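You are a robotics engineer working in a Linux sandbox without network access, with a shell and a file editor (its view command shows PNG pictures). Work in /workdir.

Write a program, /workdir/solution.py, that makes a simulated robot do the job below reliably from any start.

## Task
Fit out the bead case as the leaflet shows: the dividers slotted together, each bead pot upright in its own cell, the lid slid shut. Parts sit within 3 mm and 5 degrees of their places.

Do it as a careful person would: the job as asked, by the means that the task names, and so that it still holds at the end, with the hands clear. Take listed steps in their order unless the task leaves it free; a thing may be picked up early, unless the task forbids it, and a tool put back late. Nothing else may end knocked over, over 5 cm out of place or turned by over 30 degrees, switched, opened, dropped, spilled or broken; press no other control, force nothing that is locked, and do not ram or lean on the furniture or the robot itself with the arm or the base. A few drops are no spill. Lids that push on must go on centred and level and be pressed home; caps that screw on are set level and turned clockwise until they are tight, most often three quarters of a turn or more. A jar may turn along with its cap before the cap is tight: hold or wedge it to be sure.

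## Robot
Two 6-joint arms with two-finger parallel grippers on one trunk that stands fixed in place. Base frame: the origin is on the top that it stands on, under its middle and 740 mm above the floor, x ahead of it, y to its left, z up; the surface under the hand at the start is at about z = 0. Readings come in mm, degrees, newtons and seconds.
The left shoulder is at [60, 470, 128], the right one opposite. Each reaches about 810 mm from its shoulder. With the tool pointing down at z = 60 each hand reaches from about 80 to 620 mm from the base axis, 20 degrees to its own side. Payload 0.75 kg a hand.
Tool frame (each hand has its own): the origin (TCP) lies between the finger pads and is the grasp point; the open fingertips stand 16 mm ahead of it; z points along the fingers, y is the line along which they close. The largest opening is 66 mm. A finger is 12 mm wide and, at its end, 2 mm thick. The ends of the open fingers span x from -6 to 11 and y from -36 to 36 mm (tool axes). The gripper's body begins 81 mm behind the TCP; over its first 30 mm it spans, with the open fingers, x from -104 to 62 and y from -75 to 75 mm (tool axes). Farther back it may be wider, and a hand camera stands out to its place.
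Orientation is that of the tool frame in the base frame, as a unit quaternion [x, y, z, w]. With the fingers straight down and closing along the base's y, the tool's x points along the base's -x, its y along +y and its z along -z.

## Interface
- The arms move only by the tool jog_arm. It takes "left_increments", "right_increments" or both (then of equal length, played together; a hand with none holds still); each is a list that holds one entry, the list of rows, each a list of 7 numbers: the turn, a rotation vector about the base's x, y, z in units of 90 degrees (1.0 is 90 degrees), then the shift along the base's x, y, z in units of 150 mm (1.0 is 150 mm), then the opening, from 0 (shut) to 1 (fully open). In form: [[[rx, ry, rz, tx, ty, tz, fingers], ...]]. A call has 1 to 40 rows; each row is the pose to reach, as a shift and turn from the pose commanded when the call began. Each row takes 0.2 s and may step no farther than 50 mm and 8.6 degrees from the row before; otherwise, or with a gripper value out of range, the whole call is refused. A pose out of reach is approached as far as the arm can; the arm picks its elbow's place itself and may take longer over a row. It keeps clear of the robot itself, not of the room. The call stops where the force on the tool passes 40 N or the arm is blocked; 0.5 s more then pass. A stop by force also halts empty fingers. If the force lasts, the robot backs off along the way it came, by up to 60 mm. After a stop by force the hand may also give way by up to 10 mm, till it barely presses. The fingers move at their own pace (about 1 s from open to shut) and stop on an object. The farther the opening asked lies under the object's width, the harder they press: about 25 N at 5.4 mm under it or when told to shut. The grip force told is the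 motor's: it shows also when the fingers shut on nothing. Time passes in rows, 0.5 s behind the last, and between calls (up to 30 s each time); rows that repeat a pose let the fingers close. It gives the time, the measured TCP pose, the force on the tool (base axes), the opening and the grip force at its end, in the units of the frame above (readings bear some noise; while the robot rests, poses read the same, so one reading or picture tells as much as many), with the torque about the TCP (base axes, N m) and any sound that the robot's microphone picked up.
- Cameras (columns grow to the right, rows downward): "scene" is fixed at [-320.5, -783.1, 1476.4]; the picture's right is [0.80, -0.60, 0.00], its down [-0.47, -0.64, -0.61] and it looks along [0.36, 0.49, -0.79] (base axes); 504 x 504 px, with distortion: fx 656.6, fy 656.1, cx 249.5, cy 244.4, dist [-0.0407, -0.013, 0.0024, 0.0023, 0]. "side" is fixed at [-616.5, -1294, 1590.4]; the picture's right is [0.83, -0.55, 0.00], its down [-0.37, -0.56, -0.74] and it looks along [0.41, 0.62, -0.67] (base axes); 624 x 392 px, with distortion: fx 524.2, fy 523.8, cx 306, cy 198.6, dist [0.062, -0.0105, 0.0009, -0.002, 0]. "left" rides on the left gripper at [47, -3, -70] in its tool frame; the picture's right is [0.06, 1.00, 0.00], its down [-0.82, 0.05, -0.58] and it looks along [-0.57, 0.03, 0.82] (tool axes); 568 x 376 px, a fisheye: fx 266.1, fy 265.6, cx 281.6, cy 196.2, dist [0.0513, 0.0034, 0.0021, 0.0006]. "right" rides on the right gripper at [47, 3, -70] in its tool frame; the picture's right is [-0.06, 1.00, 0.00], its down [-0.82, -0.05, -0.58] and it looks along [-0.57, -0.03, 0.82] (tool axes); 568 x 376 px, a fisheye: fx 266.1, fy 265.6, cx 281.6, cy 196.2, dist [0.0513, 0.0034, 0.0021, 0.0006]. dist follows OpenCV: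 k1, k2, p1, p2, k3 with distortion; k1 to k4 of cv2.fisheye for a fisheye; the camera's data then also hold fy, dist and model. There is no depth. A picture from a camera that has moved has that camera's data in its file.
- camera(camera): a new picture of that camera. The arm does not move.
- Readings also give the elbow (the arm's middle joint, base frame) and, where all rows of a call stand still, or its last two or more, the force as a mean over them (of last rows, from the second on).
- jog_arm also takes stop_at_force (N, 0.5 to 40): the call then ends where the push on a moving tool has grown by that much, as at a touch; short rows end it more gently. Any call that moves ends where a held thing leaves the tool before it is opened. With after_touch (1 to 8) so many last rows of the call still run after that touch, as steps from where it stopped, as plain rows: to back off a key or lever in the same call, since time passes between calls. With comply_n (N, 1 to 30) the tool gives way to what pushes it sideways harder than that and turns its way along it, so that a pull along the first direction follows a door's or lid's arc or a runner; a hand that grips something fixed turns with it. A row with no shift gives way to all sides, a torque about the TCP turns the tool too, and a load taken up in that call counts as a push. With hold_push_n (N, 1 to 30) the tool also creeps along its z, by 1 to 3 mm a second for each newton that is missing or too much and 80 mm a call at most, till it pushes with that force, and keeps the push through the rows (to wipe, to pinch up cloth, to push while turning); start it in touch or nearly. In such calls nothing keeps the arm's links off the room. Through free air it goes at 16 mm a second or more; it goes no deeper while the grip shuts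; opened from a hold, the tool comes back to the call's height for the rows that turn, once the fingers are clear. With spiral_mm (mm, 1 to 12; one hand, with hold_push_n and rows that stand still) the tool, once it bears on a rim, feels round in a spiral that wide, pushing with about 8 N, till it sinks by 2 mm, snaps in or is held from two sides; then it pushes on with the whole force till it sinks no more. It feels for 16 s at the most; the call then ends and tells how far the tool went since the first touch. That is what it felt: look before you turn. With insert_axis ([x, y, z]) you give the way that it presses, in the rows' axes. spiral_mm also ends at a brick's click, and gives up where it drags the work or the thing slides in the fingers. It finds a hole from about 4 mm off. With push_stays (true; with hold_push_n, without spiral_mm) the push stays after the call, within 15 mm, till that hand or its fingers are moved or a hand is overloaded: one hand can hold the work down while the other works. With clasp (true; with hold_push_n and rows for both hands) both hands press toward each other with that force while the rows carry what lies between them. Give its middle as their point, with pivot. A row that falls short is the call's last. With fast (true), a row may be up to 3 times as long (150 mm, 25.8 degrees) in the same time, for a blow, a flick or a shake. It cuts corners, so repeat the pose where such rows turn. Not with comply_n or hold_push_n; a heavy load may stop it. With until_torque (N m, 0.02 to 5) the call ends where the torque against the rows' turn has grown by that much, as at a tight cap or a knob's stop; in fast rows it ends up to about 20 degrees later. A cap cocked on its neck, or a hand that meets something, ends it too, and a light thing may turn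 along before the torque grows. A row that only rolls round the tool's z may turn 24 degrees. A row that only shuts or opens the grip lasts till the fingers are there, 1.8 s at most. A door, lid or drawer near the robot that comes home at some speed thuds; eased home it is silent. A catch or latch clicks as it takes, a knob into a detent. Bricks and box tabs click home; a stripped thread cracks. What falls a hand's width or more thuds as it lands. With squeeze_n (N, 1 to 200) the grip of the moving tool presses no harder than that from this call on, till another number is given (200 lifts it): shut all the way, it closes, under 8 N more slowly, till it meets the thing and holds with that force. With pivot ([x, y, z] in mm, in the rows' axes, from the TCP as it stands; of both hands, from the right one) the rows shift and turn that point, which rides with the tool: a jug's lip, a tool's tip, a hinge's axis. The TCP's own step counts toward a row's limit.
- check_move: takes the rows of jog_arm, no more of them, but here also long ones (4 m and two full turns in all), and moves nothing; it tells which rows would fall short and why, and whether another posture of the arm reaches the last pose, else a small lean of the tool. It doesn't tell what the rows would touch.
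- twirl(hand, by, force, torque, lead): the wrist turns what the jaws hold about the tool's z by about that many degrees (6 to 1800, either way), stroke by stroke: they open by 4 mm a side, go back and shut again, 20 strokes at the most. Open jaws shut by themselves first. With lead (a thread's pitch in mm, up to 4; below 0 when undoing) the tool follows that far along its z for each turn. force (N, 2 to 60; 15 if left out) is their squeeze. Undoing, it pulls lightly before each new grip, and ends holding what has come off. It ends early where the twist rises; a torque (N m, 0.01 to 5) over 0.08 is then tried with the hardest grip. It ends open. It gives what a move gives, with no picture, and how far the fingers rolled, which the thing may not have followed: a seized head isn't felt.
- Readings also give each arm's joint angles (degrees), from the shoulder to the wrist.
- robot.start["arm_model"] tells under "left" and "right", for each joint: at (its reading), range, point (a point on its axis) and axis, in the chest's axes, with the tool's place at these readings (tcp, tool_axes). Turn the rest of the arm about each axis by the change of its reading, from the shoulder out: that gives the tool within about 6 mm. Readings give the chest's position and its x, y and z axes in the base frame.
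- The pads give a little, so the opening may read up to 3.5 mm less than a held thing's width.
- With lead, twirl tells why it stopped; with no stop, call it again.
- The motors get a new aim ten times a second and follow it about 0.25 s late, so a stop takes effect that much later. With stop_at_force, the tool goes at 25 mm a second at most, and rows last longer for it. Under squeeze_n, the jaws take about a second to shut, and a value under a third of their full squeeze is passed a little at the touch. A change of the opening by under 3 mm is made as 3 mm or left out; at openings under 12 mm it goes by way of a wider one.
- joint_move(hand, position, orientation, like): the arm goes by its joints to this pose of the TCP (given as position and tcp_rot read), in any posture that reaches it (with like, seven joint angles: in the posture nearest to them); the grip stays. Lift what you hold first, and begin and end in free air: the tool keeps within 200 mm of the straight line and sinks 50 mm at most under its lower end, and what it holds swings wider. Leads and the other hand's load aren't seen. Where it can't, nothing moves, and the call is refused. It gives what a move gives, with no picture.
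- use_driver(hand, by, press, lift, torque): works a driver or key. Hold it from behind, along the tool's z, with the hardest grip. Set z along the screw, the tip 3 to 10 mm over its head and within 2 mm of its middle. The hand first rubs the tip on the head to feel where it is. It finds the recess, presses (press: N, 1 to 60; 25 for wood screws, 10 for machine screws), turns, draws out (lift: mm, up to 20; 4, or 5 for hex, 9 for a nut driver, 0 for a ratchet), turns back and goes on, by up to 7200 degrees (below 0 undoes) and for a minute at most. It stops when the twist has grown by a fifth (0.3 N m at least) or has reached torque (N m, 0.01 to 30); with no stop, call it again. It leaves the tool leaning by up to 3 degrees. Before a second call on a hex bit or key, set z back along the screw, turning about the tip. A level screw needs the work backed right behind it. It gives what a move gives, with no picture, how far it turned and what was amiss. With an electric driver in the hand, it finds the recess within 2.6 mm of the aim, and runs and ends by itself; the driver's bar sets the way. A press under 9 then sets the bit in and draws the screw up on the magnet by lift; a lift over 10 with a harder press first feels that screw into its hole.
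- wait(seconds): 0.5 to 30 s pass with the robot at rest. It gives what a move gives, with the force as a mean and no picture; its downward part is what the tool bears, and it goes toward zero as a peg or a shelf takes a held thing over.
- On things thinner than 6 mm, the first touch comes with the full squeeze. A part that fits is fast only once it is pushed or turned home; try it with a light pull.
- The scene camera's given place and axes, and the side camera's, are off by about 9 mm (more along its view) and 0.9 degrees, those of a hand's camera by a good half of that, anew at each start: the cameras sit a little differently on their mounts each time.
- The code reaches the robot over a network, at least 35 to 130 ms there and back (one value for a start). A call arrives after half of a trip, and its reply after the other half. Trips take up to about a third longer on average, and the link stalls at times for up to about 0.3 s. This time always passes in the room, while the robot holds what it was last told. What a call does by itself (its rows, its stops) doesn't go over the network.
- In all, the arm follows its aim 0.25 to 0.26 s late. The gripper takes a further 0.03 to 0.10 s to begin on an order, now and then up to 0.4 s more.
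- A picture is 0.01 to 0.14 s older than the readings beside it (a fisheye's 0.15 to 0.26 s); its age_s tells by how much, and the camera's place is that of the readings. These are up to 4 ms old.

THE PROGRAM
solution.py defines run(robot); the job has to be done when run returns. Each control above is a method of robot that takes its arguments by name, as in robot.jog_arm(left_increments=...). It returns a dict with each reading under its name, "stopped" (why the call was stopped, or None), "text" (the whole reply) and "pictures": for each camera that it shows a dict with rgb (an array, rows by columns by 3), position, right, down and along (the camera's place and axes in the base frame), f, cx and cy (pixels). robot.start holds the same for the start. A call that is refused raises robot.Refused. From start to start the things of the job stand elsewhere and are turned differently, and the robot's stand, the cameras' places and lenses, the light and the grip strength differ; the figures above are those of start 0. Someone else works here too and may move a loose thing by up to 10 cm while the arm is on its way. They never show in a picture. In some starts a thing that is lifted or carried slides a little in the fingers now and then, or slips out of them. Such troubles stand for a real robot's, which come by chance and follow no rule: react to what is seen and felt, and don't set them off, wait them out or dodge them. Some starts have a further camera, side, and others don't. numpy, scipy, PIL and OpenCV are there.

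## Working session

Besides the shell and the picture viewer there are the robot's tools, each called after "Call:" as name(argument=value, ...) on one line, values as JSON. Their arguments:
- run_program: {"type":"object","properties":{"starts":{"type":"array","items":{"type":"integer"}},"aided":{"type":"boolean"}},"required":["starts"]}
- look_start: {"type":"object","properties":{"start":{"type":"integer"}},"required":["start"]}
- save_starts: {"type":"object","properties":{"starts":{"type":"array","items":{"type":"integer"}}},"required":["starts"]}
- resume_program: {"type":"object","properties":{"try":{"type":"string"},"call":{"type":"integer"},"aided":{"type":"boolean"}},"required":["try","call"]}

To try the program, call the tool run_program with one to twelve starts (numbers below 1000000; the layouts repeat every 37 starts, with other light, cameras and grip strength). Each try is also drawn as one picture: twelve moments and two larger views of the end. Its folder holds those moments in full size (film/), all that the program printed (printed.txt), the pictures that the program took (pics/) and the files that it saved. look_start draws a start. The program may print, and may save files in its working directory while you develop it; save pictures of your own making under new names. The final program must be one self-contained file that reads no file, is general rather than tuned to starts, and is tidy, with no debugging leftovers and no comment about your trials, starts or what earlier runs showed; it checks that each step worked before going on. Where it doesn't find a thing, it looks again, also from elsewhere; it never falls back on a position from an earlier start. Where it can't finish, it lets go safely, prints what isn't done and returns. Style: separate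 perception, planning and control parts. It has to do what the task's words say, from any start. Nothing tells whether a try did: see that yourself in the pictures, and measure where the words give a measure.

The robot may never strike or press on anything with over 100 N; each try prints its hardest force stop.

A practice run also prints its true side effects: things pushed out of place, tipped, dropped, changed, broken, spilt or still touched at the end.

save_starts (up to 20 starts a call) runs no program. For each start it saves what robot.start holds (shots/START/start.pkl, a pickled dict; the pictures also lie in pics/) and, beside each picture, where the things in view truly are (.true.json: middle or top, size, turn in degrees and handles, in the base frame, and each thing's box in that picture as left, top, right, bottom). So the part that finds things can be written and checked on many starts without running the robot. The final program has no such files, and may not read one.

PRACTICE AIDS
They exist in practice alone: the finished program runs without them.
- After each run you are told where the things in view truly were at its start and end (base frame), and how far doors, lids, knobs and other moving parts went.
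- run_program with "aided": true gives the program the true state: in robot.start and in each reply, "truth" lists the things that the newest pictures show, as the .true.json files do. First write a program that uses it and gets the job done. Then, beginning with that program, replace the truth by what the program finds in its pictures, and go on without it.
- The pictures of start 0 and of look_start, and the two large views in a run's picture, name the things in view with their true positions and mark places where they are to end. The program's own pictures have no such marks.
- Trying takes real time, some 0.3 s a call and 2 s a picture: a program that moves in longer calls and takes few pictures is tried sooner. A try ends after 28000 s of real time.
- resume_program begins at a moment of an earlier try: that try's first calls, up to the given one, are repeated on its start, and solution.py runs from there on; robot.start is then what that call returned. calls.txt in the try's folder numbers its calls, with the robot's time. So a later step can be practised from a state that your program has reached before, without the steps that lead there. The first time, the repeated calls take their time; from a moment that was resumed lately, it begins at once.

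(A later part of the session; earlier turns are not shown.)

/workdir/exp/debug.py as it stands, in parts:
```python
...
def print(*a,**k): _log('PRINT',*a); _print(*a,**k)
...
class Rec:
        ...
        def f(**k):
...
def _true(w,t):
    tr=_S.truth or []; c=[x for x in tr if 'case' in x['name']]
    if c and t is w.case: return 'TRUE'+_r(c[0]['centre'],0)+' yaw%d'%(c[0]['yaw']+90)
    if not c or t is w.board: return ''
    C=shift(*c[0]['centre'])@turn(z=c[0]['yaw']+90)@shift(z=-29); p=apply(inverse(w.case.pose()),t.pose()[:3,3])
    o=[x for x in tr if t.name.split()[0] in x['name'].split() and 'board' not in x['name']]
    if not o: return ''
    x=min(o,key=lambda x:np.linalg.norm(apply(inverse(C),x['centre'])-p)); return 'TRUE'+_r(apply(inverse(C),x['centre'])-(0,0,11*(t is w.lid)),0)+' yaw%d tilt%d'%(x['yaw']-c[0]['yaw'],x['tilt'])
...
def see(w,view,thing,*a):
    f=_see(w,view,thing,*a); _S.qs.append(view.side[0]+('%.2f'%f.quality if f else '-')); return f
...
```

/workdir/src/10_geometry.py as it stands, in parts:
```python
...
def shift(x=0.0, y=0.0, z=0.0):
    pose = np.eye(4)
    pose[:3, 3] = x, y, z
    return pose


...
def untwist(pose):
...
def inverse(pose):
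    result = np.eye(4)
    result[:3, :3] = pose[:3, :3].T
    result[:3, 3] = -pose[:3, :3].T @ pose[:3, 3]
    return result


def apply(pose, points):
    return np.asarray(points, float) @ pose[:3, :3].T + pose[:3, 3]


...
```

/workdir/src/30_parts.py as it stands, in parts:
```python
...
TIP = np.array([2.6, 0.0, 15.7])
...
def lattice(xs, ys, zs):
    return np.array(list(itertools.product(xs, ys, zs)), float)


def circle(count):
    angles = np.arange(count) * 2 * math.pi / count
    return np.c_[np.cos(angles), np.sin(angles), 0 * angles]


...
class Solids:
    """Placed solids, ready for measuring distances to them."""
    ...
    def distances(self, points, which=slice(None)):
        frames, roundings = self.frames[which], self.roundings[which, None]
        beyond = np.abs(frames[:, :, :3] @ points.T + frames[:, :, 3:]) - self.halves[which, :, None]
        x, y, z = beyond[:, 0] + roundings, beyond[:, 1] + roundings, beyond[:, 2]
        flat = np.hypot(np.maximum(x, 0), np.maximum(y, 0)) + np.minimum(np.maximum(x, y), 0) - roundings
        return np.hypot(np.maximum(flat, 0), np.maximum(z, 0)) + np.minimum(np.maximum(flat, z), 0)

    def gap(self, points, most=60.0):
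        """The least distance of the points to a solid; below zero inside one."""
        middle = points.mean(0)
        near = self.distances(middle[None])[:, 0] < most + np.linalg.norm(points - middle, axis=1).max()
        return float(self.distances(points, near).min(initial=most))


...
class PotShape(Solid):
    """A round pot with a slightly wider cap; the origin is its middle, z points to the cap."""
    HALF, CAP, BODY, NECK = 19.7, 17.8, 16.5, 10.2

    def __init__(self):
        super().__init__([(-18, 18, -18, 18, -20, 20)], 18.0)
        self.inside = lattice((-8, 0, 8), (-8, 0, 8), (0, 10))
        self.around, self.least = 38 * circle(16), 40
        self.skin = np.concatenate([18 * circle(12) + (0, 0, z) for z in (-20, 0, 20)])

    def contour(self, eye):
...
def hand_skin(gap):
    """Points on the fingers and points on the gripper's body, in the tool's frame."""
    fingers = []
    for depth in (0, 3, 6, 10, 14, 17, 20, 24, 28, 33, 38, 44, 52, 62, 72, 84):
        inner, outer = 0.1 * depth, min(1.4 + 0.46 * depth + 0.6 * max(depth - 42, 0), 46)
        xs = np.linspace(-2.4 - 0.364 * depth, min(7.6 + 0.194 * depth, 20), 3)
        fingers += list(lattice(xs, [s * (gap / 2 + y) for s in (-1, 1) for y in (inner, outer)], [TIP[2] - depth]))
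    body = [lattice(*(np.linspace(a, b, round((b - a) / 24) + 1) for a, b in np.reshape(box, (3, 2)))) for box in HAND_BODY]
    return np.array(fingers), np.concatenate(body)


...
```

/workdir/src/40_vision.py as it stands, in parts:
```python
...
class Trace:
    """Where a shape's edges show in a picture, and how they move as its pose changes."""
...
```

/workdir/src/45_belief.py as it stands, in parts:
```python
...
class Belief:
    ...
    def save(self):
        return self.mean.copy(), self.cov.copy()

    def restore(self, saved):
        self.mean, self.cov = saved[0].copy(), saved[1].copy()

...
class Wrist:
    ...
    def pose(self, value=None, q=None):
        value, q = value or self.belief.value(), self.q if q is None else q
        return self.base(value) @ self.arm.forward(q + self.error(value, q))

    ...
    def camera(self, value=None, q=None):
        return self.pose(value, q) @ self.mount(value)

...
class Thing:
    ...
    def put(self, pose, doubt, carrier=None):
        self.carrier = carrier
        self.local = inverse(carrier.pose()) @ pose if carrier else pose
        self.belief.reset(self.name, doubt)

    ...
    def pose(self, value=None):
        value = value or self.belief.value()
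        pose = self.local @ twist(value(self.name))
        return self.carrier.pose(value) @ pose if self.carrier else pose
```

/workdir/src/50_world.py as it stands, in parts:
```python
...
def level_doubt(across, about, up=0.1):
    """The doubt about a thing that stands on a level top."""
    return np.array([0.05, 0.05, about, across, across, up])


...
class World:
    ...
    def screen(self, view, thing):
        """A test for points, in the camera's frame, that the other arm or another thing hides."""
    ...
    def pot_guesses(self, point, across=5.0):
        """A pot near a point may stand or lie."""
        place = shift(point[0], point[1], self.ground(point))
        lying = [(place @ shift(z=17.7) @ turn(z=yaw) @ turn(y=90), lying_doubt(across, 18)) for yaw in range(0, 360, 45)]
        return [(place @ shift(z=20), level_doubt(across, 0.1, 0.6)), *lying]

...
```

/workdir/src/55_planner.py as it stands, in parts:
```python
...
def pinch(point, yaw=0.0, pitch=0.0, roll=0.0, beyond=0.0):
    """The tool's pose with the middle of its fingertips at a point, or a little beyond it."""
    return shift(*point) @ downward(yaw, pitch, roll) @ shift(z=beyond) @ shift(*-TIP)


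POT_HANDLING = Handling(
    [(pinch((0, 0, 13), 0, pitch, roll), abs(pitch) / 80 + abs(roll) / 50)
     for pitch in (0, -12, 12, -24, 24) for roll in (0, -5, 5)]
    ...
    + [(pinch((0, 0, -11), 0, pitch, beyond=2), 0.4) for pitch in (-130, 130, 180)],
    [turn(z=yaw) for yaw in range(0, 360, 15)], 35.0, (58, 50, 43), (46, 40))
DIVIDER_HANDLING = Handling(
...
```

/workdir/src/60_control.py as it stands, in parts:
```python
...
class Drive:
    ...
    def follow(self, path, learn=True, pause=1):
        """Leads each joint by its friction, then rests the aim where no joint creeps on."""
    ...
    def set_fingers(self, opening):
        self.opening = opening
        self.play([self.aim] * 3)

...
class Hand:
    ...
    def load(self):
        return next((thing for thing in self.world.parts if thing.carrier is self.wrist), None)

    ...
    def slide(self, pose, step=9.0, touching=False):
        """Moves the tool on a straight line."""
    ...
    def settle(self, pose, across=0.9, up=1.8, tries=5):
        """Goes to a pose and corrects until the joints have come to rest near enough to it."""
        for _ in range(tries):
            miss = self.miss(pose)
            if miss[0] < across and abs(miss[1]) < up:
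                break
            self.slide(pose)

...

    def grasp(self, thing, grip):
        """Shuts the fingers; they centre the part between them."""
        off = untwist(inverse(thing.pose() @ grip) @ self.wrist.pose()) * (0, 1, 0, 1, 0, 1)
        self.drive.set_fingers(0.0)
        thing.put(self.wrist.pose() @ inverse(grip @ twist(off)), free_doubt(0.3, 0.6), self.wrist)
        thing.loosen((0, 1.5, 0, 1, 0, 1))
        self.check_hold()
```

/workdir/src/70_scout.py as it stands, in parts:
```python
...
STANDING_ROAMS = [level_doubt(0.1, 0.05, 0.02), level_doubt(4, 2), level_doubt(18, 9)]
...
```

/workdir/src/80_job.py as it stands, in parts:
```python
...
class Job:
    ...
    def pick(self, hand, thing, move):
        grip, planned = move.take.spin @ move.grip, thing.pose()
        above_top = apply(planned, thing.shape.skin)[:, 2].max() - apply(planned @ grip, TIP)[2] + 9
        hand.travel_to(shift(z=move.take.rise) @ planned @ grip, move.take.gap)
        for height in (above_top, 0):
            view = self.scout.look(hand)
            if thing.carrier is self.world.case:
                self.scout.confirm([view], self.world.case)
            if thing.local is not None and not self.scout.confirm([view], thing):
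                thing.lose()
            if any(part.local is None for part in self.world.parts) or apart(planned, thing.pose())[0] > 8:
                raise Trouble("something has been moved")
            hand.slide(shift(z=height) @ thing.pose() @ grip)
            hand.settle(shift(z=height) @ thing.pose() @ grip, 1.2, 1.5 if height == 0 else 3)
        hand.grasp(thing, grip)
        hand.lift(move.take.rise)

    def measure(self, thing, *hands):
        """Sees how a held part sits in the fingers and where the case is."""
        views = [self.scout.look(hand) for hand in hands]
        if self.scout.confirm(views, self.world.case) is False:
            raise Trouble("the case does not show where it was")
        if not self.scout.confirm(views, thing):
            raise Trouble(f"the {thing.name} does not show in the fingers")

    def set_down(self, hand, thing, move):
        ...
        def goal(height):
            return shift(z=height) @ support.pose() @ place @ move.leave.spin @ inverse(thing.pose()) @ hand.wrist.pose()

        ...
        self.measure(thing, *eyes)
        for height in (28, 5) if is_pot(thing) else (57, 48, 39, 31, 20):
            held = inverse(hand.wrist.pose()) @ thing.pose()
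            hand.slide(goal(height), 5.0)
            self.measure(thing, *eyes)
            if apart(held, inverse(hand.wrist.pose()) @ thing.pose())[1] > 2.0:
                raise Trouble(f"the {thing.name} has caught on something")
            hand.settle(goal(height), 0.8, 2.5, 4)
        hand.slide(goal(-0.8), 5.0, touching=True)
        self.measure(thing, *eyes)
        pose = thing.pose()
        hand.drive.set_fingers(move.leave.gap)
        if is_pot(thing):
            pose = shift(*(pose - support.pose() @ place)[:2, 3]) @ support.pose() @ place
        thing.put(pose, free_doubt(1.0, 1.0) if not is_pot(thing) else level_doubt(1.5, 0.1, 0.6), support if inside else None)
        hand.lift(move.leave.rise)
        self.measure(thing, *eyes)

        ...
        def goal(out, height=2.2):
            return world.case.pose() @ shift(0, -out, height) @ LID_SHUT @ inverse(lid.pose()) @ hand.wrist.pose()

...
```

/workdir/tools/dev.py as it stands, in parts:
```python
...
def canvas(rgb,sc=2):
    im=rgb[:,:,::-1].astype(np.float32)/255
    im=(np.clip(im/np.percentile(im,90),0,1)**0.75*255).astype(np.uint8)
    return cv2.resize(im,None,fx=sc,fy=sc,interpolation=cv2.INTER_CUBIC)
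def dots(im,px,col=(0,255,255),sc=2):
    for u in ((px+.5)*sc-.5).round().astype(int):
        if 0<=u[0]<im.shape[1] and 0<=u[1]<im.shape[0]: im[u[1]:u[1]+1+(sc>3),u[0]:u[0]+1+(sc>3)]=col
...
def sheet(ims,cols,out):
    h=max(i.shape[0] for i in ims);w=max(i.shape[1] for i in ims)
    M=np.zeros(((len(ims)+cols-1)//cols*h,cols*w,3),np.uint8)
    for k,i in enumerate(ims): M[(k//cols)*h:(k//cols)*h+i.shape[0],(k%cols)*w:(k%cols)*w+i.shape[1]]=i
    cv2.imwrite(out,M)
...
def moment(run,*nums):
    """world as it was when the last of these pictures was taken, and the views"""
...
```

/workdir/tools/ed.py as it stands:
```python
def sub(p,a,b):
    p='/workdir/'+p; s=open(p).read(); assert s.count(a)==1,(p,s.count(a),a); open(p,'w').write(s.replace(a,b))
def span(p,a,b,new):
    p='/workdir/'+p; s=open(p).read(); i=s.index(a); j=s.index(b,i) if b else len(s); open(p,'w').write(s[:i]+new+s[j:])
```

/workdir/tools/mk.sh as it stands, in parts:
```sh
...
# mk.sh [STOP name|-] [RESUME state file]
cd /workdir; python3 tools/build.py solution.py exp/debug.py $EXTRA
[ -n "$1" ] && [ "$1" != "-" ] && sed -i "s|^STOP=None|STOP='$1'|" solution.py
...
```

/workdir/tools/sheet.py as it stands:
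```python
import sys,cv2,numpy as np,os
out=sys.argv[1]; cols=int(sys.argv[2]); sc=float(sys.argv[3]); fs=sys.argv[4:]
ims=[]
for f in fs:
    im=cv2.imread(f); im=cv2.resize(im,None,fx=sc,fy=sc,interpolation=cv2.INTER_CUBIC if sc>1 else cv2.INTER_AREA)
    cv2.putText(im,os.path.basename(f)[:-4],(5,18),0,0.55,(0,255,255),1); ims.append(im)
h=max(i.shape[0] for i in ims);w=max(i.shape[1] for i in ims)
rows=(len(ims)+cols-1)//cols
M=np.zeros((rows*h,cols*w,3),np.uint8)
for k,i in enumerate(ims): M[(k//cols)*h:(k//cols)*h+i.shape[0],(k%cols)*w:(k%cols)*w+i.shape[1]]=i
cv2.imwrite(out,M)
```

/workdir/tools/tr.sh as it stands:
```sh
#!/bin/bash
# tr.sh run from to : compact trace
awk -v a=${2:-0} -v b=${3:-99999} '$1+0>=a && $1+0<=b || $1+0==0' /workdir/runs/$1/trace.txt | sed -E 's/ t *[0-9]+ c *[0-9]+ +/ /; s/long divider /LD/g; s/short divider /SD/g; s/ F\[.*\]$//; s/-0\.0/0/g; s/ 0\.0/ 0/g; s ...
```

```bash
cd /workdir; tools/tr.sh 016_start8 187 318 | grep -v 'slide' ; ls runs/016_start8/state*
```

```text
187 === FIT SD1
187 ROUTE SD1 right grip[00 00 -1.00] take(c0.08 gap24 room7.1) to[306 23 31] lean0 leave(c0.06 gap15 room13.7)
188 travel l at[329 436 279] q[8 -16 97 -0 99 8] gap65.8
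189 travel r at[432 -250 111] q[29 16 90 3 74 -58] gap24.2
190 see SD1 0.75 r0.75 [125.6 -245.2 14.4] rot[-0.1 0 0] TRUE[-134 -215 -78] yaw0 tilt0
192 see SD1 0.75 r0.75 [125.5 -245.2 14.4] rot[-0.1 0 0] TRUE[-134 -215 -78] yaw0 tilt0
194 fingers 0 -> 2.9
196 travel r at[307 23 108] q[62 43 47 3 91 64] gap2.9
197 travel l at[466 125 165] q[27 42 46 39 98 -44] gap65.8
200 see SD1 0.47 l0.44,r0.53,l0.44,r0.53,l0.44,r0.53 [-0.7 30.3 79.9] rot[0 -0.3 0.1] TRUE[-1 30 80] yaw-90 tilt0
203 see SD1 0.46 l0.43,r0.52,l0.44,r0.52,l0.44,r0.52 [-0.5 30.1 74.3] rot[-0.3 -0.2 0] TRUE[-1 30 74] yaw-90 tilt0
206 see SD1 0.43 l0.41,r0.47,l0.41,r0.45,l0.41,r0.45 [0.3 30.5 66.9] rot[0 0.1 0] TRUE[0 31 67] yaw-90 tilt0
209 see SD1 0.37 l0.35,r0.39,l0.36,r0.39,l0.36,r0.39 [-0.1 29.8 58.2] rot[0.1 -0.1 0] TRUE[-1 30 58] yaw-90 tilt0
212 see SD1 0.33 l0.32,r0.34,l0.33,r0.34,l0.33,r0.34 [0 30.2 51.8] rot[0 0.2 -0.1] TRUE[0 30 52] yaw270 tilt1
212 PRINT Trying the SD1 again: the SD1 does not show in the fingers
213 ROUTE SD1 right grip[01 00 -1.00] take(c0.00 gap0 room0.0) to[306 23 31] lean0 leave(c0.06 gap15 room14.5)
214 travel l at[330 435 280] q[8 -16 97 -0 99 8] gap65.8
215 travel r at[307 22 111] q[62 42 47 3 91 64] gap2.9
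216 travel l at[198 103 179] q[88 -4 116 -48 58 46] gap65.8
219 see SD1 0.49 l0.46,r0.54,l0.46,r0.54,l0.46,r0.54 [-1.1 29.8 83.7] rot[-0.4 0 0.1] TRUE[-1 30 83] yaw-90 tilt1
222 see SD1 0.49 l0.48,r0.50,l0.48,r0.51,l0.48,r0.51 [0 30.2 75.4] rot[-0.1 0.1 0] TRUE[0 30 75] yaw-90 tilt1
225 see SD1 0.46 l0.44,r0.49,l0.44,r0.49,l0.44,r0.49 [-1.0 29.9 66.9] rot[0.2 0 0.1] TRUE[-1 30 67] yaw-90 tilt0
231 see SD1 0.40 l0.41,r0.38,l0.42,r0.37,l0.42,r0.38 [0.3 30.4 57.2] rot[0.1 0.1 0.2] TRUE[0 31 57] yaw-90 tilt1
236 see SD1 0.39 l0.44,r0.33,l0.44,r0.33,l0.43,r0.32 [0.3 30.7 49.6] rot[0 0 0.1] TRUE[0 31 49] yaw-90 tilt1
240 see SD1 0.39 l0.48,r0.31,l0.48,r0.31,l0.49,r0.31 [-0.3 30.0 38.5] rot[-0.2 -0.1 0.1] TRUE[0 30 38] yaw-90 tilt1
243 see SD1 0.39 l0.53,r0.33,l0.38,r0.31,l0.38,r0.31 [-0.3 30.2 19.2] rot[-0.1 0.1 0.1] TRUE[0 30 19] yaw-90 tilt1
244 fingers 15 -> 14.8
247 see SD1 0.40 l0.45,r0.34,l0.46,r0.35 [-0.6 29.8 19.2] rot[0 -0.9 -0.2] TRUE[0 30 19] yaw-90 tilt0
247 === FIT SD2
247 ROUTE SD2 right grip[00 00 -1.00] take(c0.08 gap24 room7.1) to[306 -38 31] lean0 leave(c0.05 gap15 room13.7)
248 travel l at[330 435 280] q[8 -16 97 0 99 8] gap65.8
249 travel r at[464 -251 112] q[27 22 82 3 76 -60] gap23.9
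250 see SD2 0.74 r0.74 [156.8 -245.0 14.5] rot[-0.1 -0.1 -0.2] TRUE[-134 -215 -78] yaw0 tilt0
252 see SD2 0.72 r0.72,r0.72 [156.8 -245.0 14.5] rot[-0.1 -0.1 -0.2] TRUE[-134 -215 -78] yaw0 tilt0
254 fingers 0 -> 2.9
256 travel r at[308 -37 110] q[59 29 70 3 81 61] gap2.9
257 travel l at[213 87 143] q[81 1 113 -37 50 126] gap65.8
260 see SD2 0.55 l0.56,r0.52,l0.56,r0.52,l0.56,r0.52 [-0.4 -29.9 81.7] rot[-0.1 0 0.1] TRUE[-1 -30 81] yaw-90 tilt0
263 see SD2 0.56 l0.58,r0.52,l0.59,r0.52,l0.60,r0.49 [-0.3 -29.5 76.1] rot[-0.2 0 0.1] TRUE[-1 -29 76] yaw-90 tilt0
266 see SD2 0.49 l0.48,r0.51,l0.49,r0.50,l0.49,r0.50 [-0.4 -30.5 66.8] rot[-0.2 -0.2 0.1] TRUE[-1 -30 67] yaw-90 tilt0
269 see SD2 0.47 l0.49,r0.44,l0.48,r0.44,l0.48,r0.44 [0.3 -30.6 57.3] rot[0 -0.1 0.1] TRUE[0 -30 57] yaw-90 tilt0
276 see SD2 0.44 l0.49,r0.37,l0.49,r0.38,l0.49,r0.38 [0.4 -29.2 50.6] rot[0.2 0.2 0.1] TRUE[0 -29 50] yaw-90 tilt0
280 see SD2 0.40 l0.48,r0.33,l0.48,r0.34,l0.47,r0.33 [0 -30.0 39.9] rot[-0.1 0 0.1] TRUE[0 -30 40] yaw-90 tilt0
283 see SD2 0.41 l0.51,r0.35,l0.51,r0.35,l0.51,r0.35 [-0.4 -30.3 19.7] rot[-0.1 0.1 0] TRUE[-1 -30 20] yaw-90 tilt0
284 fingers 15 -> 14.8
287 see SD2 0.42 l0.50,r0.32,l0.47,r0.32 [-0.1 -30.1 18.9] rot[-0.1 -0.1 0] TRUE[0 -30 19] yaw-90 tilt0
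287 === FIT red pot
287 ROUTE red pot left grip[-0.21 09 -0.97] take(c0.01 gap58 room26.4) to[357 53 37] lean0 leave(c0.47 gap40 room2.3)
288 travel r at[332 -433 280] q[8 -16 97 -0 99 8] gap66.0
289 travel l at[336 160 129] q[46 21 81 5 90 -0] gap57.7
290 see red pot 0.63 l0.63,l0.64 [25.8 171.0 19.7] ax[-0.1 0] TRUE[26 171 20] yaw248 tilt0
292 see red pot 0.72 l0.72 [26.0 170.9 19.5] ax[-0.1 0] TRUE[26 171 20] yaw248 tilt0
294 fingers 0 -> 35.1
296 travel l at[352 54 127] q[60 29 69 -13 78 -133] gap35.1
297 see red pot 0.72 l0.72 [53.9 60.2 87.2] ax[-1.8 0.6] TRUE[53 60 89] yaw98 tilt0
299 see red pot 0.74 l0.74 [50.2 59.8 52.5] ax[0.3 0.3] TRUE[50 60 54] yaw98 tilt2
302 see red pot 0.62 l0.62,l0.65 [51.3 59.7 29.9] ax[0.2 0.3] TRUE[51 60 32] yaw98 tilt2
308 see red pot 0.60 l0.60,l0.66 [52.9 58.7 24.1] ax[0 0.1] TRUE[53 59 26] yaw98 tilt2
309 fingers 40 -> 40.0
311 see red pot 0.70 l0.70,l0.69 [52.0 55.2 24.4] ax[0 0] TRUE[52 56 25] yaw95 tilt0
311 ROUTE red pot left grip[-0.41 00 -0.91] take(c0.50 gap50 room2.2) to[357 54 37] lean0 leave(c0.46 gap40 room2.9)
312 travel l at[348 44 127] q[65 35 61 -24 87 -84] gap49.9
313 see red pot 0.63 l0.63,l0.62 [51.8 55.1 23.9] ax[0 0] TRUE[52 56 25] yaw95 tilt0
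317 see red pot 0.75 l0.75 [51.8 55.0 23.6] ax[0 0] TRUE[52 56 25] yaw95 tilt0
runs/016_start8/state_187.pkl
runs/016_start8/state_247.pkl
runs/016_start8/state_287.pkl
```

```bash
cd /workdir; tools/tr.sh 016_start8 296 335; python3 - <<'E'
import pickle,numpy as np
L=pickle.load(open('runs/016_start8/log.pkl','rb')); last=None
for k,(n,a,r) in enumerate(L):
    c=[(t['centre'],t['yaw']) for t in r.get('truth',[]) if 'case' in t['name']]
    if c and c!=last: print(k+187,c); last=c
    if 305<=k+187<=311: print(k+187,n,r.get('left_position'),r.get('left_ft_force'),[ (t['centre'],t['yaw'],t['tilt']) for t in r.get('truth',[]) if 'red' in t['name']])
E
rm -f view/a.png; r=runs/016_start8; python3 tools/sheet.py view/a.png 2 0.7 $r/v297.jpg $r/v308.jpg $r/v311.jpg $r/v32[0-9].jpg
```

```text
296 travel l at[352 54 127] q[60 29 69 -13 78 -133] gap35.1
297 see red pot 0.72 l0.72 [53.9 60.2 87.2] ax[-1.8 0.6] TRUE[53 60 89] yaw98 tilt0
298 slide l to[351 53 93] miss[2.4 -0.7] gap35.1
299 see red pot 0.74 l0.74 [50.2 59.8 52.5] ax[0.3 0.3] TRUE[50 60 54] yaw98 tilt2
300 slide l to[351 53 93] miss[0.3 0.1] gap35.1
301 slide l to[351 53 70] miss[1.1 -0.5] gap35.1
302 see red pot 0.62 l0.62,l0.65 [51.3 59.7 29.9] ax[0.2 0.3] TRUE[51 60 32] yaw98 tilt2
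303 slide l to[351 53 70] miss[1.6 0.5] gap35.1
304 slide l to[351 53 70] miss[0.9 -1.0] gap35.1
305 slide l to[351 53 70] miss[1.2 -0.2] gap35.1
306 slide l to[351 53 70] miss[1.6 0.2] gap35.1
307 slide l to[351 53 64] miss[1.2 -0.1] gap35.1
308 see red pot 0.60 l0.60,l0.66 [52.9 58.7 24.1] ax[0 0.1] TRUE[53 59 26] yaw98 tilt2
309 fingers 40 -> 40.0
310 slide l to[351 50 127] miss[2.0 1.0] gap40.0
311 see red pot 0.70 l0.70,l0.69 [52.0 55.2 24.4] ax[0 0] TRUE[52 56 25] yaw95 tilt0
311 ROUTE red pot left grip[-0.41 00 -0.91] take(c0.50 gap50 room2.2) to[357 54 37] lean0 leave(c0.46 gap40 room2.9)
312 travel l at[348 44 127] q[65 35 61 -24 87 -84] gap49.9
313 see red pot 0.63 l0.63,l0.62 [51.8 55.1 23.9] ax[0 0] TRUE[52 56 25] yaw95 tilt0
314 slide l to[349 45 78] miss[1.7 -0.5] gap49.9
315 slide l to[349 45 78] miss[1.7 0.7] gap49.9
316 slide l to[349 45 78] miss[1.0 -0.9] gap49.9
317 see red pot 0.75 l0.75 [51.8 55.0 23.6] ax[0 0] TRUE[52 56 25] yaw95 tilt0
318 slide l to[349 45 62] miss[1.4 0.2] gap49.9
319 slide l to[349 45 62] miss[1.1 -0.1] gap49.9
320 fingers 0 -> 34.6
321 slide l to[349 43 125] miss[0.6 -0.6] gap34.6
323 travel l at[360 64 126] q[46 23 82 22 65 112] gap34.6
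324 see red pot None l- [52.9 58.4 87.5] ax[-0.2 0.2] TRUE[52 59 89] yaw-40 tilt0
324 PRINT Trying the red pot again: the red pot does not show in the fingers
324 ROUTE red pot left grip[0.35 0.20 -0.92] take(c0.00 gap0 room0.0) to[356 55 37] lean0 leave(c0.43 gap40 room3.5)
326 travel l at[351 48 127] q[64 39 53 -23 96 -72] gap34.6
327 see red pot None l- [53.6 59.9 89.2] ax[-0.1 0.2] TRUE[53 60 90] yaw110 tilt0
327 PRINT Trying the red pot again: the red pot does not show in the fingers
327 ROUTE red pot left grip[0.35 0.20 -0.92] take(c0.00 gap0 room0.0) to[356 55 37] lean0 leave(c0.43 gap40 room3.5)
328 travel l at[349 48 126] q[64 39 53 -23 96 -72] gap34.6
329 see red pot None l- [51.7 60.0 88.0] ax[0 0] TRUE[51 61 89] yaw110 tilt0
329 PRINT Trying the red pot again: the red pot does not show in the fingers
329 ROUTE red pot left grip[0.35 0.20 -0.92] take(c0.00 gap0 room0.0) to[356 55 37] lean0 leave(c0.43 gap40 room3.5)
330 travel l at[350 48 127] q[64 39 53 -23 96 -72] gap34.6
331 see red pot None l- [51.8 60.0 88.3] ax[0 0.1] TRUE[51 60 89] yaw110 tilt0
331 PRINT Trying the red pot again: the red pot does not show in the fingers
331 ROUTE red pot left grip[0.35 0.20 -0.92] take(c0.00 gap0 room0.0) to[356 55 37] lean0 leave(c0.43 gap40 room3.5)
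332 travel l at[350 47 126] q[64 40 53 -23 96 -72] gap34.6
333 see red pot None l- [52.5 59.0 87.6] ax[-0.1 0.1] TRUE[52 59 88] yaw110 tilt0
333 PRINT Trying the red pot again: the red pot does not show in the fingers
333 ROUTE red pot left grip[0.35 0.20 -0.92] take(c0.00 gap0 room0.0) to[356 55 37] lean0 leave(c0.43 gap40 room3.5)
334 travel l at[350 47 126] q[64 40 53 -23 96 -72] gap34.6
335 see red pot None l- [52.5 59.4 87.6] ax[-0.1 0.1] TRUE[52 60 88] yaw110 tilt0
335 PRINT Trying the red pot again: the red pot does not show in the fingers
335 ROUTE red pot left grip[0.35 0.20 -0.92] take(c0.00 gap0 room0.0) to[356 55 37] lean0 leave(c0.43 gap40 room3.5)
187 [([305.0, -10.0, 41.0], -90.0)]
189 [([597.0, -40.0, 133.0], -90.0)]
196 [([305.0, -10.0, 41.0], -90.0)]
249 [([597.0, -40.0, 133.0], -90.0)]
256 [([305.0, -10.0, 41.0], -90.0)]
305 jog_arm [351.3, 51.6, 69.7] [-2.4, 4.0, -1.9] [([357.0, 51.0, 43.0], 8.0, 2)]
306 jog_arm [350.5, 49.8, 69.9] [1.1, -1.9, -1.2] [([357.0, 49.0, 43.0], 8.0, 2)]
307 [([304.0, -10.0, 41.0], -90.0)]
307 jog_arm [351.0, 50.1, 64.0] [-1.7, 2.6, -3.1] [([357.0, 49.0, 38.0], 8.0, 2)]
308 camera None None [([357.0, 49.0, 38.0], 8.0, 2)]
309 [([305.0, -8.0, 41.0], -90.0)]
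309 jog_arm [350.0, 48.1, 64.2] [3.3, -5.7, 0.2] [([357.0, 48.0, 37.0], 5.0, 0)]
310 jog_arm [350.3, 46.3, 128.0] [1.5, -4.3, 1.3] [([357.0, 48.0, 37.0], 5.0, 0)]
311 camera None None [([357.0, 48.0, 37.0], 5.0, 0)]
```

View /workdir/view/a.png

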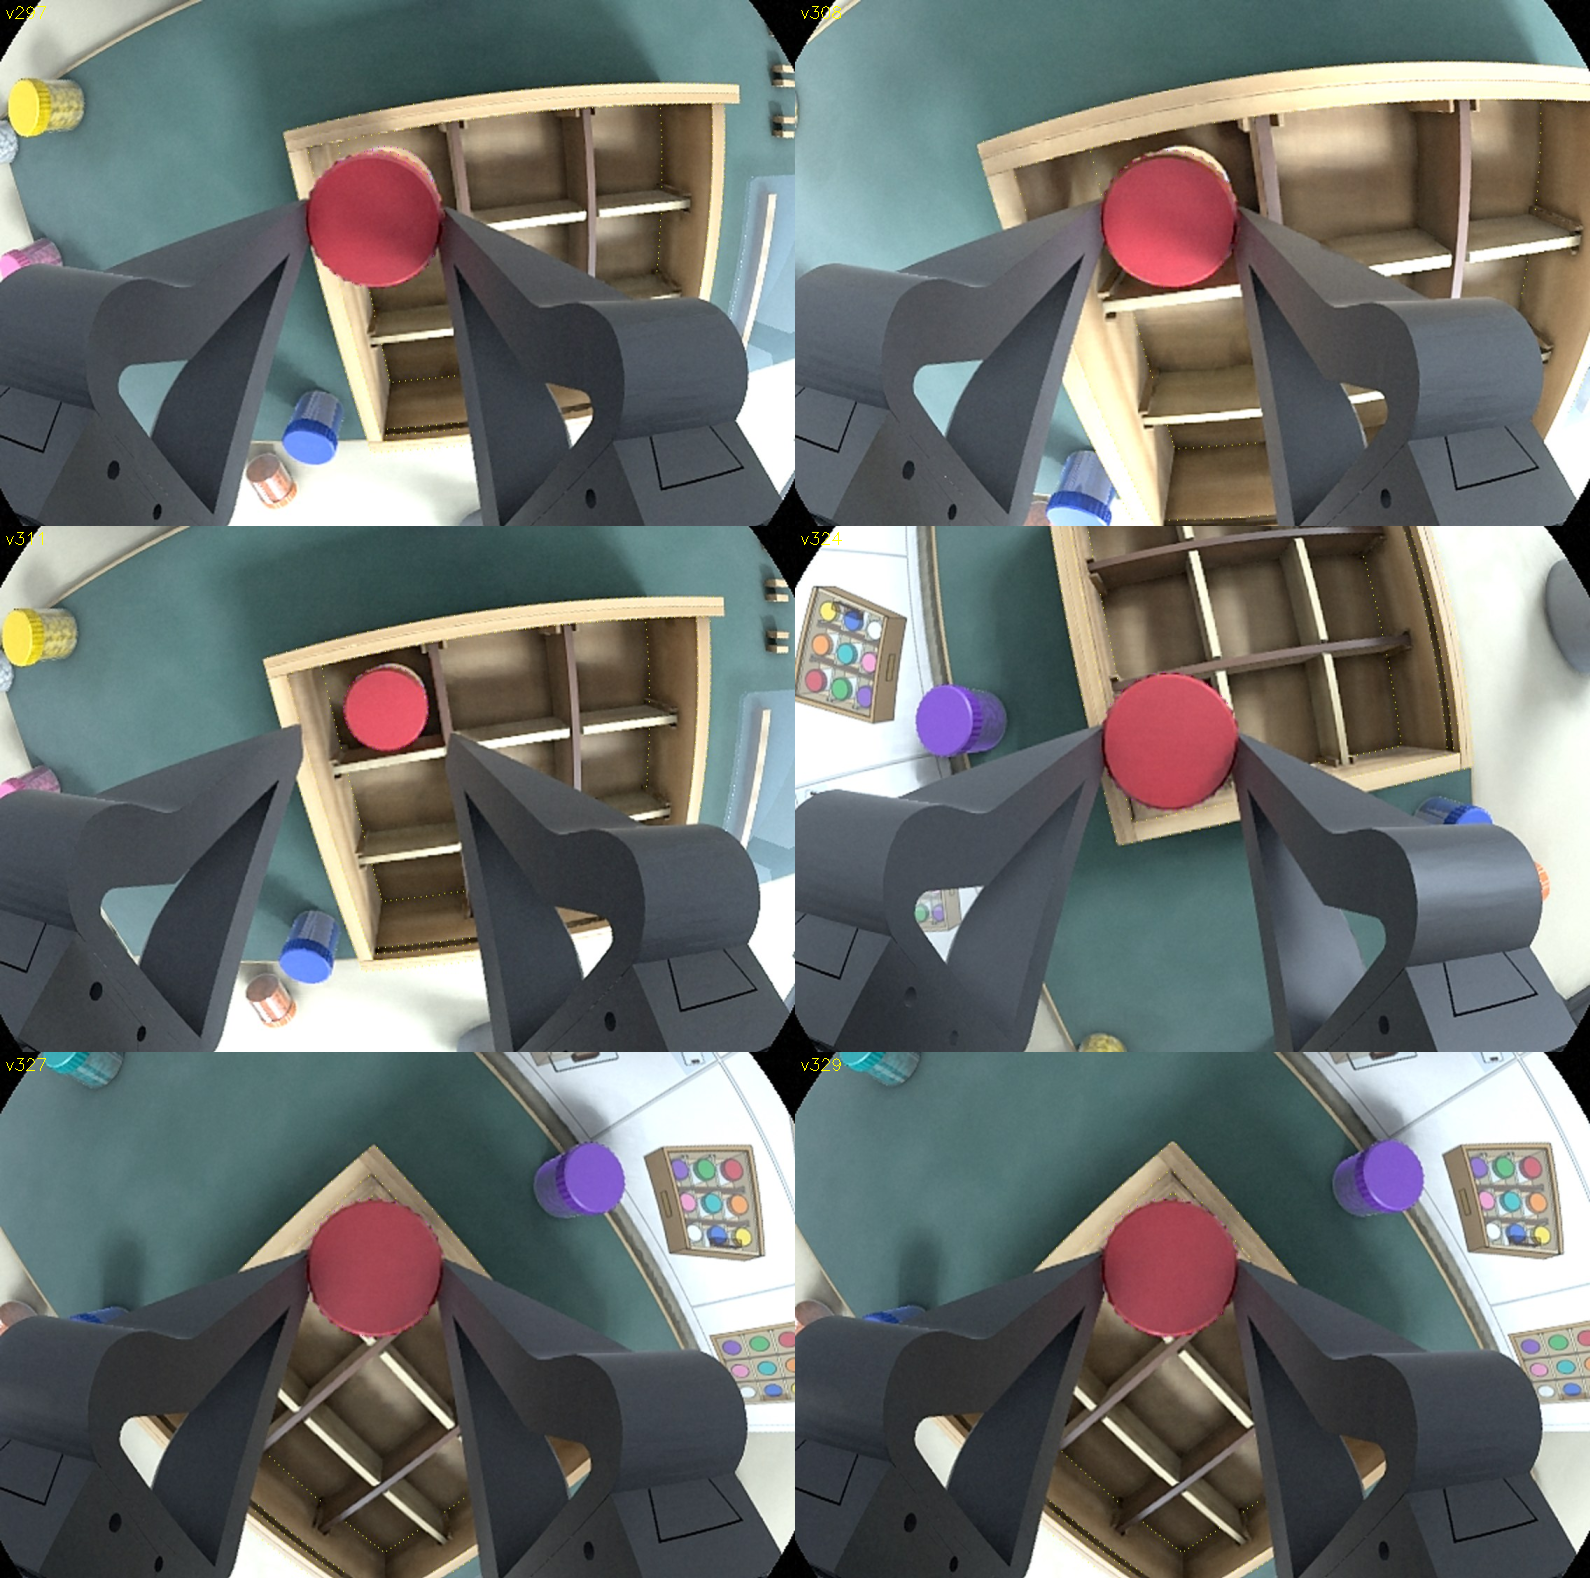

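```bash
cd /workdir; cat > /tmp/t.py <<'E'
exec(open('/workdir/tools/dev.py').read())
def dense(gap):
    P=[]
    for depth in np.arange(0,60,.5):
        outer=min(1.4 + 0.46 * depth + 0.6 * max(depth - 42, 0), 46); xs=np.linspace(-2.4-.364*depth,min(7.6+.194*depth,20),21)
        P+=list(lattice(xs,[s*(gap/2+outer) for s in(-1,1)],[TIP[2]-depth]))
    return np.array(P)
for n in (302,308):
    w,V=moment('runs/016_start8',n); T=inverse(w.case.pose())@w.wrists['left'].pose(); print(T, apply(T,TIP))
    S=Solids([(shift(),w.case.shape)])
    for g in (35.1,40):
        P=dense(g); d=S.distances(apply(T,P)).min(0); print(g,d.min(),P[d.argmin()],apply(T,P[d.argmin()]),S.gap(apply(T,hand_skin(round(g))[0])))
E
python3 /tmp/t.py
```

```text
[[ 0.95 -0.24  0.19 45.12]
 [-0.25 -0.97  0.04 60.31]
 [ 0.17 -0.09 -0.98 57.36]
 [ 0.    0.    0.    1.  ]] [50.59 60.33 42.42]
35.1 0.4481033299627728 [ -8.04 -26.08   0.2 ] [43.82 87.56 58.1 ] 1.224712818355144
40 -1.1134335780508593 [ -7.5  -27.84   1.7 ] [45.05 89.19 56.89] -1.1134335780508593
[[ 0.95 -0.24  0.19 46.57]
 [-0.26 -0.97  0.05 59.44]
 [ 0.18 -0.09 -0.98 51.9 ]
 [ 0.    0.    0.    1.  ]] [52.1  59.51 36.98]
35.1 -0.9001970174985985 [ -9.68 -28.15  -4.3 ] [43.36 88.9  57.05] -0.8519193339754736
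40 -2.2841326807109823 [ -8.95 -29.68  -2.3 ] [44.82 90.28 55.36] -1.793297266000522
```

```bash
cd /workdir; cat > /tmp/t.py <<'E'
exec(open('/workdir/tools/dev.py').read())
ims=[]
for n in (290,292,311,313,317):
    w,V=moment('runs/016_start8',n); v=V[0]; w.follow(V,w.case,STANDING_ROAMS,.5); c=w.case.pose(); p=w.pots[0]; p0=p.pose(); sv=w.belief.save(); o=[]
    for R,H in ((17.8,19.7),(17.5,19.7),(17.2,19.7),(17.8,19.0)):
        PotShape.CAP,PotShape.HALF=R,H; w.belief.restore(sv); p.put(p0,level_doubt(1.5,.1,2.5)); f=w.see(v,p,.3); f=w.see(v,p,.3)
        o.append('%.2f %s'%(f.quality,(inverse(c)@p.pose())[:3,3].round(1)))
    print(n,*o,sep=' | ')
    PotShape.CAP,PotShape.HALF=17.8,19.7; w.belief.restore(sv); P=inverse(c)@p0; P[2,3]=20 if n<300 else 25.2; p.put(c@P,level_doubt(1.5,.1,.01)); w.see(v,p,.3)
    tr=Trace(v.picture,p.shape,inverse(v.camera())@p.pose(),w.screen(v,p)); im=canvas(v.data['rgb'],5); dots(im,tr.pixels,sc=5); u=(tr.pixels.mean(0)*5).astype(int); ims.append(im[max(0,u[1]-250):u[1]+250,u[0]-250:u[0]+250])
sheet([ims[0],ims[1],ims[4]],3,'view/a.png')
E
rm -f view/a.png; python3 /tmp/t.py
```

```text
290 | 0.79 [ 26.2 170.7  15.8] | 0.81 [ 26.1 170.9  18.2] | 0.80 [ 25.9 171.2  21. ] | 0.79 [ 26.2 170.6  16.1]
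292 | 0.78 [ 26.4 170.8  18. ] | 0.75 [ 26.2 171.3  20.3] | 0.79 [ 26.1 171.5  22. ] | 0.78 [ 26.4 170.8  18.7]
311 | 0.72 [51.9 56.6 22.1] | 0.74 [52.1 56.4 24. ] | 0.74 [51.8 56.5 24.3] | 0.75 [52.  56.5 23. ]
313 | 0.84 [51.6 54.9 20. ] | 0.82 [51.7 54.9 22.6] | 0.82 [51.7 54.9 25.3] | 0.83 [51.6 54.9 20.7]
317 | 0.76 [51.8 55.  23.1] | 0.76 [51.8 55.  24.9] | 0.77 [51.9 55.  26.7] | 0.76 [51.8 55.  23.8]
```

View /workdir/view/a.png

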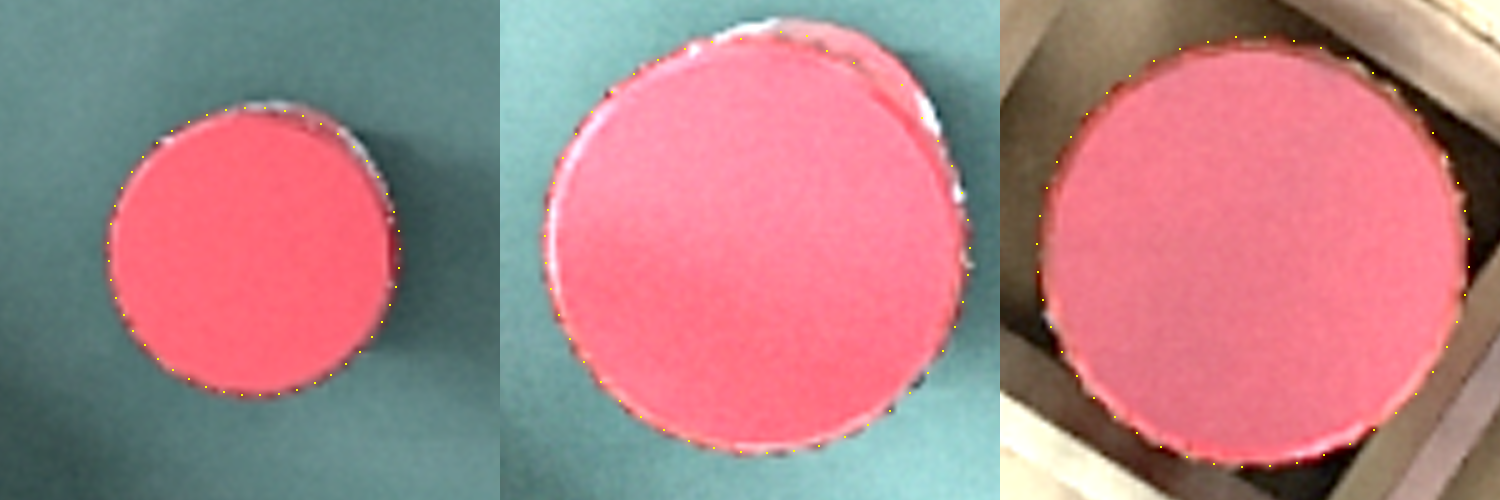

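```bash
cd /workdir; python3 - <<'E'
exec(open('tools/ed.py').read())
P='src/30_parts.py'
sub(P,'HALF, CAP, BODY, NECK = 19.7, 17.8, 16.5, 10.2','HALF, CAP, BODY, NECK = 19.6, 17.45, 16.5, 10.2')
sub(P,'38 * circle(16), 40','38 * circle(16), 24')
span(P,'    fingers = []\n    for depth in (0, 3','    body = [lattice','''    fingers = []
    for depth in (0, 3, 6, *range(8, 31, 2), 33, 37, 42, 48, 55, 63, 72, 84):
        inner, outer = 0.1 * depth, min(1.4 + 0.46 * depth + 0.6 * max(depth - 42, 0), 46)
        xs = np.linspace(-2.4 - 0.364 * depth, min(7.6 + 0.194 * depth, 20), 4)
        for across, y in ((xs, gap / 2 + outer), (xs[::3], gap / 2 + inner)):
            fingers += list(lattice(across, (-y, y), [TIP[2] - depth]))
''')
P='src/55_planner.py'
sub(P,'35.0, (58, 50, 43), (46, 40))','35.0, (58, 50, 43), (46, 41, 38.6))')
sub(P,'[(pinch((0, 0, 13), 0, pitch, roll),','[(pinch((0, 0, 13.5), 0, pitch, roll),')
P='src/60_control.py'
span(P,'    def grasp(self','        self.drive.set_fingers(0.0)','''    def grasp(self, thing, spin, grip):
        """Shuts the fingers; they centre the part between them."""
        off = untwist(inverse(thing.pose() @ spin @ grip) @ self.wrist.pose()) * (0, 1, 0, 1, 0, 1)
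''')
P='src/80_job.py'
sub(P,'hand.grasp(thing, grip)','hand.grasp(thing, move.take.spin, move.grip)')
sub(P,'''        hand.slide(goal(-0.8), 5.0, touching=True)
        self.measure(thing, *eyes)
''','''        hand.slide(goal(-1.0), 5.0, touching=True)
        hand.settle(goal(-1.0), 1.0, 2.0, 3)
        self.measure(thing, *eyes)
''')
sub(P,'level_doubt(1.5, 0.1, 0.6), support','level_doubt(1.5, 0.1, 0.25), support')
sub('src/50_world.py','level_doubt(across, 0.1, 0.6))','level_doubt(across, 0.1, 0.4))')
sub('exp/debug.py',"c=[x for x in tr if 'case' in x['name']]","c=[x for x in tr if 'bead case' in x['name'] and x['centre'][2]<80]")
E
cp runs/016_start8/state_287.pkl view/s8_287.pkl; tools/mk.sh - /workdir/view/s8_287.pkl; sed -i 's/s\/ 0\\.0\/ 0\/g; s\/\\\[0\\.0\/\[0\/g/s\/([ []) *0\\.0([] ])\/\\10\\2\/g/; s/s\/-0\\.0\/0\/g/s\/-0\\.0([] ])\/0\\1\/g/' tools/tr.sh; cat tools/tr.sh
```

```text
2046 solution.py
#!/bin/bash
# tr.sh run from to : compact trace
awk -v a=${2:-0} -v b=${3:-99999} '$1+0>=a && $1+0<=b || $1+0==0' /workdir/runs/$1/trace.txt | sed -E 's/ t *[0-9]+ c *[0-9]+ +/ /; s/long divider /LD/g; s/short divider /SD/g; s/ F\[.*\]$//; s/-0\.0([] ])/0\1/g; s/([ []) *0\.0([] ])/\10\2/g' | cut -c1-175
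```

Call:
resume_program(try="016_start8", call=287, aided=true)

```text
start 8: the program ran to its end; ended at 1132 s after 171 calls; force stops 0; side effects: none; picture: runs/017_start8/film.png
truly, at the start (base frame, mm): long divider middle [367.0, -255.0, 26.0], turned -90.0 degrees; long divider middle [399.0, -255.0, 26.0], turned -90.0 degrees; short divider middle [431.0, -255.0, 26.0], turned -90.0 degrees; short divider middle [463.0, -255.0, 26.0], turned -90.0 degrees; red bead pot middle [331.0, 161.0, 32.0], turned 158.0 degrees; orange bead pot middle [122.0, 207.0, 18.0], turned -87.0 degrees; yellow bead pot middle [458.0, 261.0, 32.0], turned -172.0 degrees; green bead pot middle [179.0, 389.0, 18.0], turned -173.0 degrees; teal bead pot middle [313.0, 280.0, 32.0], turned -102.0 degrees; blue bead pot middle [205.0, 134.0, 32.0], turned 25.0 degrees; purple bead pot middle [466.0, 17.0, 32.0], turned -91.0 degrees; pink bead pot middle [358.0, 341.0, 32.0], turned 25.0 degrees; white bead pot middle [461.0, 350.0, 32.0], turned 2.0 degrees; sliding lid middle [257.0, -255.0, 31.0], turned -90.0 degrees; wooden bead case middle [305.0, -10.0, 41.0], turned -90.0 degrees; green project board middle [325.0, -40.0, 11.0], turned -90.0 degrees
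truly, at the end (base frame, mm): long divider middle [331.0, -10.0, 31.0], turned -90.0 degrees; long divider middle [279.0, -10.0, 31.0], turned 90.0 degrees; short divider middle [305.0, 20.0, 31.0], turned -180.0 degrees; short divider middle [305.0, -40.0, 31.0], turned -180.0 degrees; red bead pot middle [356.0, 50.0, 37.0], turned 53.0 degrees; orange bead pot middle [358.0, -9.0, 37.0], turned 72.0 degrees; yellow bead pot middle [358.0, -72.0, 37.0], turned -172.0 degrees; green bead pot middle [179.0, 389.0, 18.0], turned -173.0 degrees; teal bead pot middle [313.0, 280.0, 32.0], turned -102.0 degrees; blue bead pot middle [205.0, 134.0, 32.0], turned 25.0 degrees; purple bead pot middle [466.0, 17.0, 32.0], turned -91.0 degrees; pink bead pot middle [358.0, 341.0, 32.0], turned 25.0 degrees; white bead pot middle [461.0, 350.0, 32.0], turned 2.0 degrees; sliding lid middle [257.0, -255.0, 31.0], turned -90.0 degrees
Trying the green pot again: the left arm stopped: left hand out of reach, approached as far as the arm can
Trying the green pot again: the left arm stopped: left hand out of reach, approached as far as the arm can
Trying the green pot again: the left arm stopped: left hand out of reach, approached as far as the arm can
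Trying the green pot again: the left arm stopped: left hand out of reach, approached as far as the arm can
Trying the green pot again: the left arm stopped: left hand out of reach, approached as far as the arm can
Trying the green pot again: the left arm stopped: left hand out of reach, approached as far as the arm can
Trying the green pot again: the left arm stopped: left hand out of reach, approached as far as the arm can
Trying the green pot again: the left arm stopped: left hand out of reach, approached as far as the arm can
Trying the green pot again: the left arm stopped: left hand out of reach, approached as far as the arm can
Trying the green pot again: the left arm stopped: left hand out of reach, approached as far as the arm can
Giving up: the green pot is not in its place
real 435 cpu 121 calls 458
```

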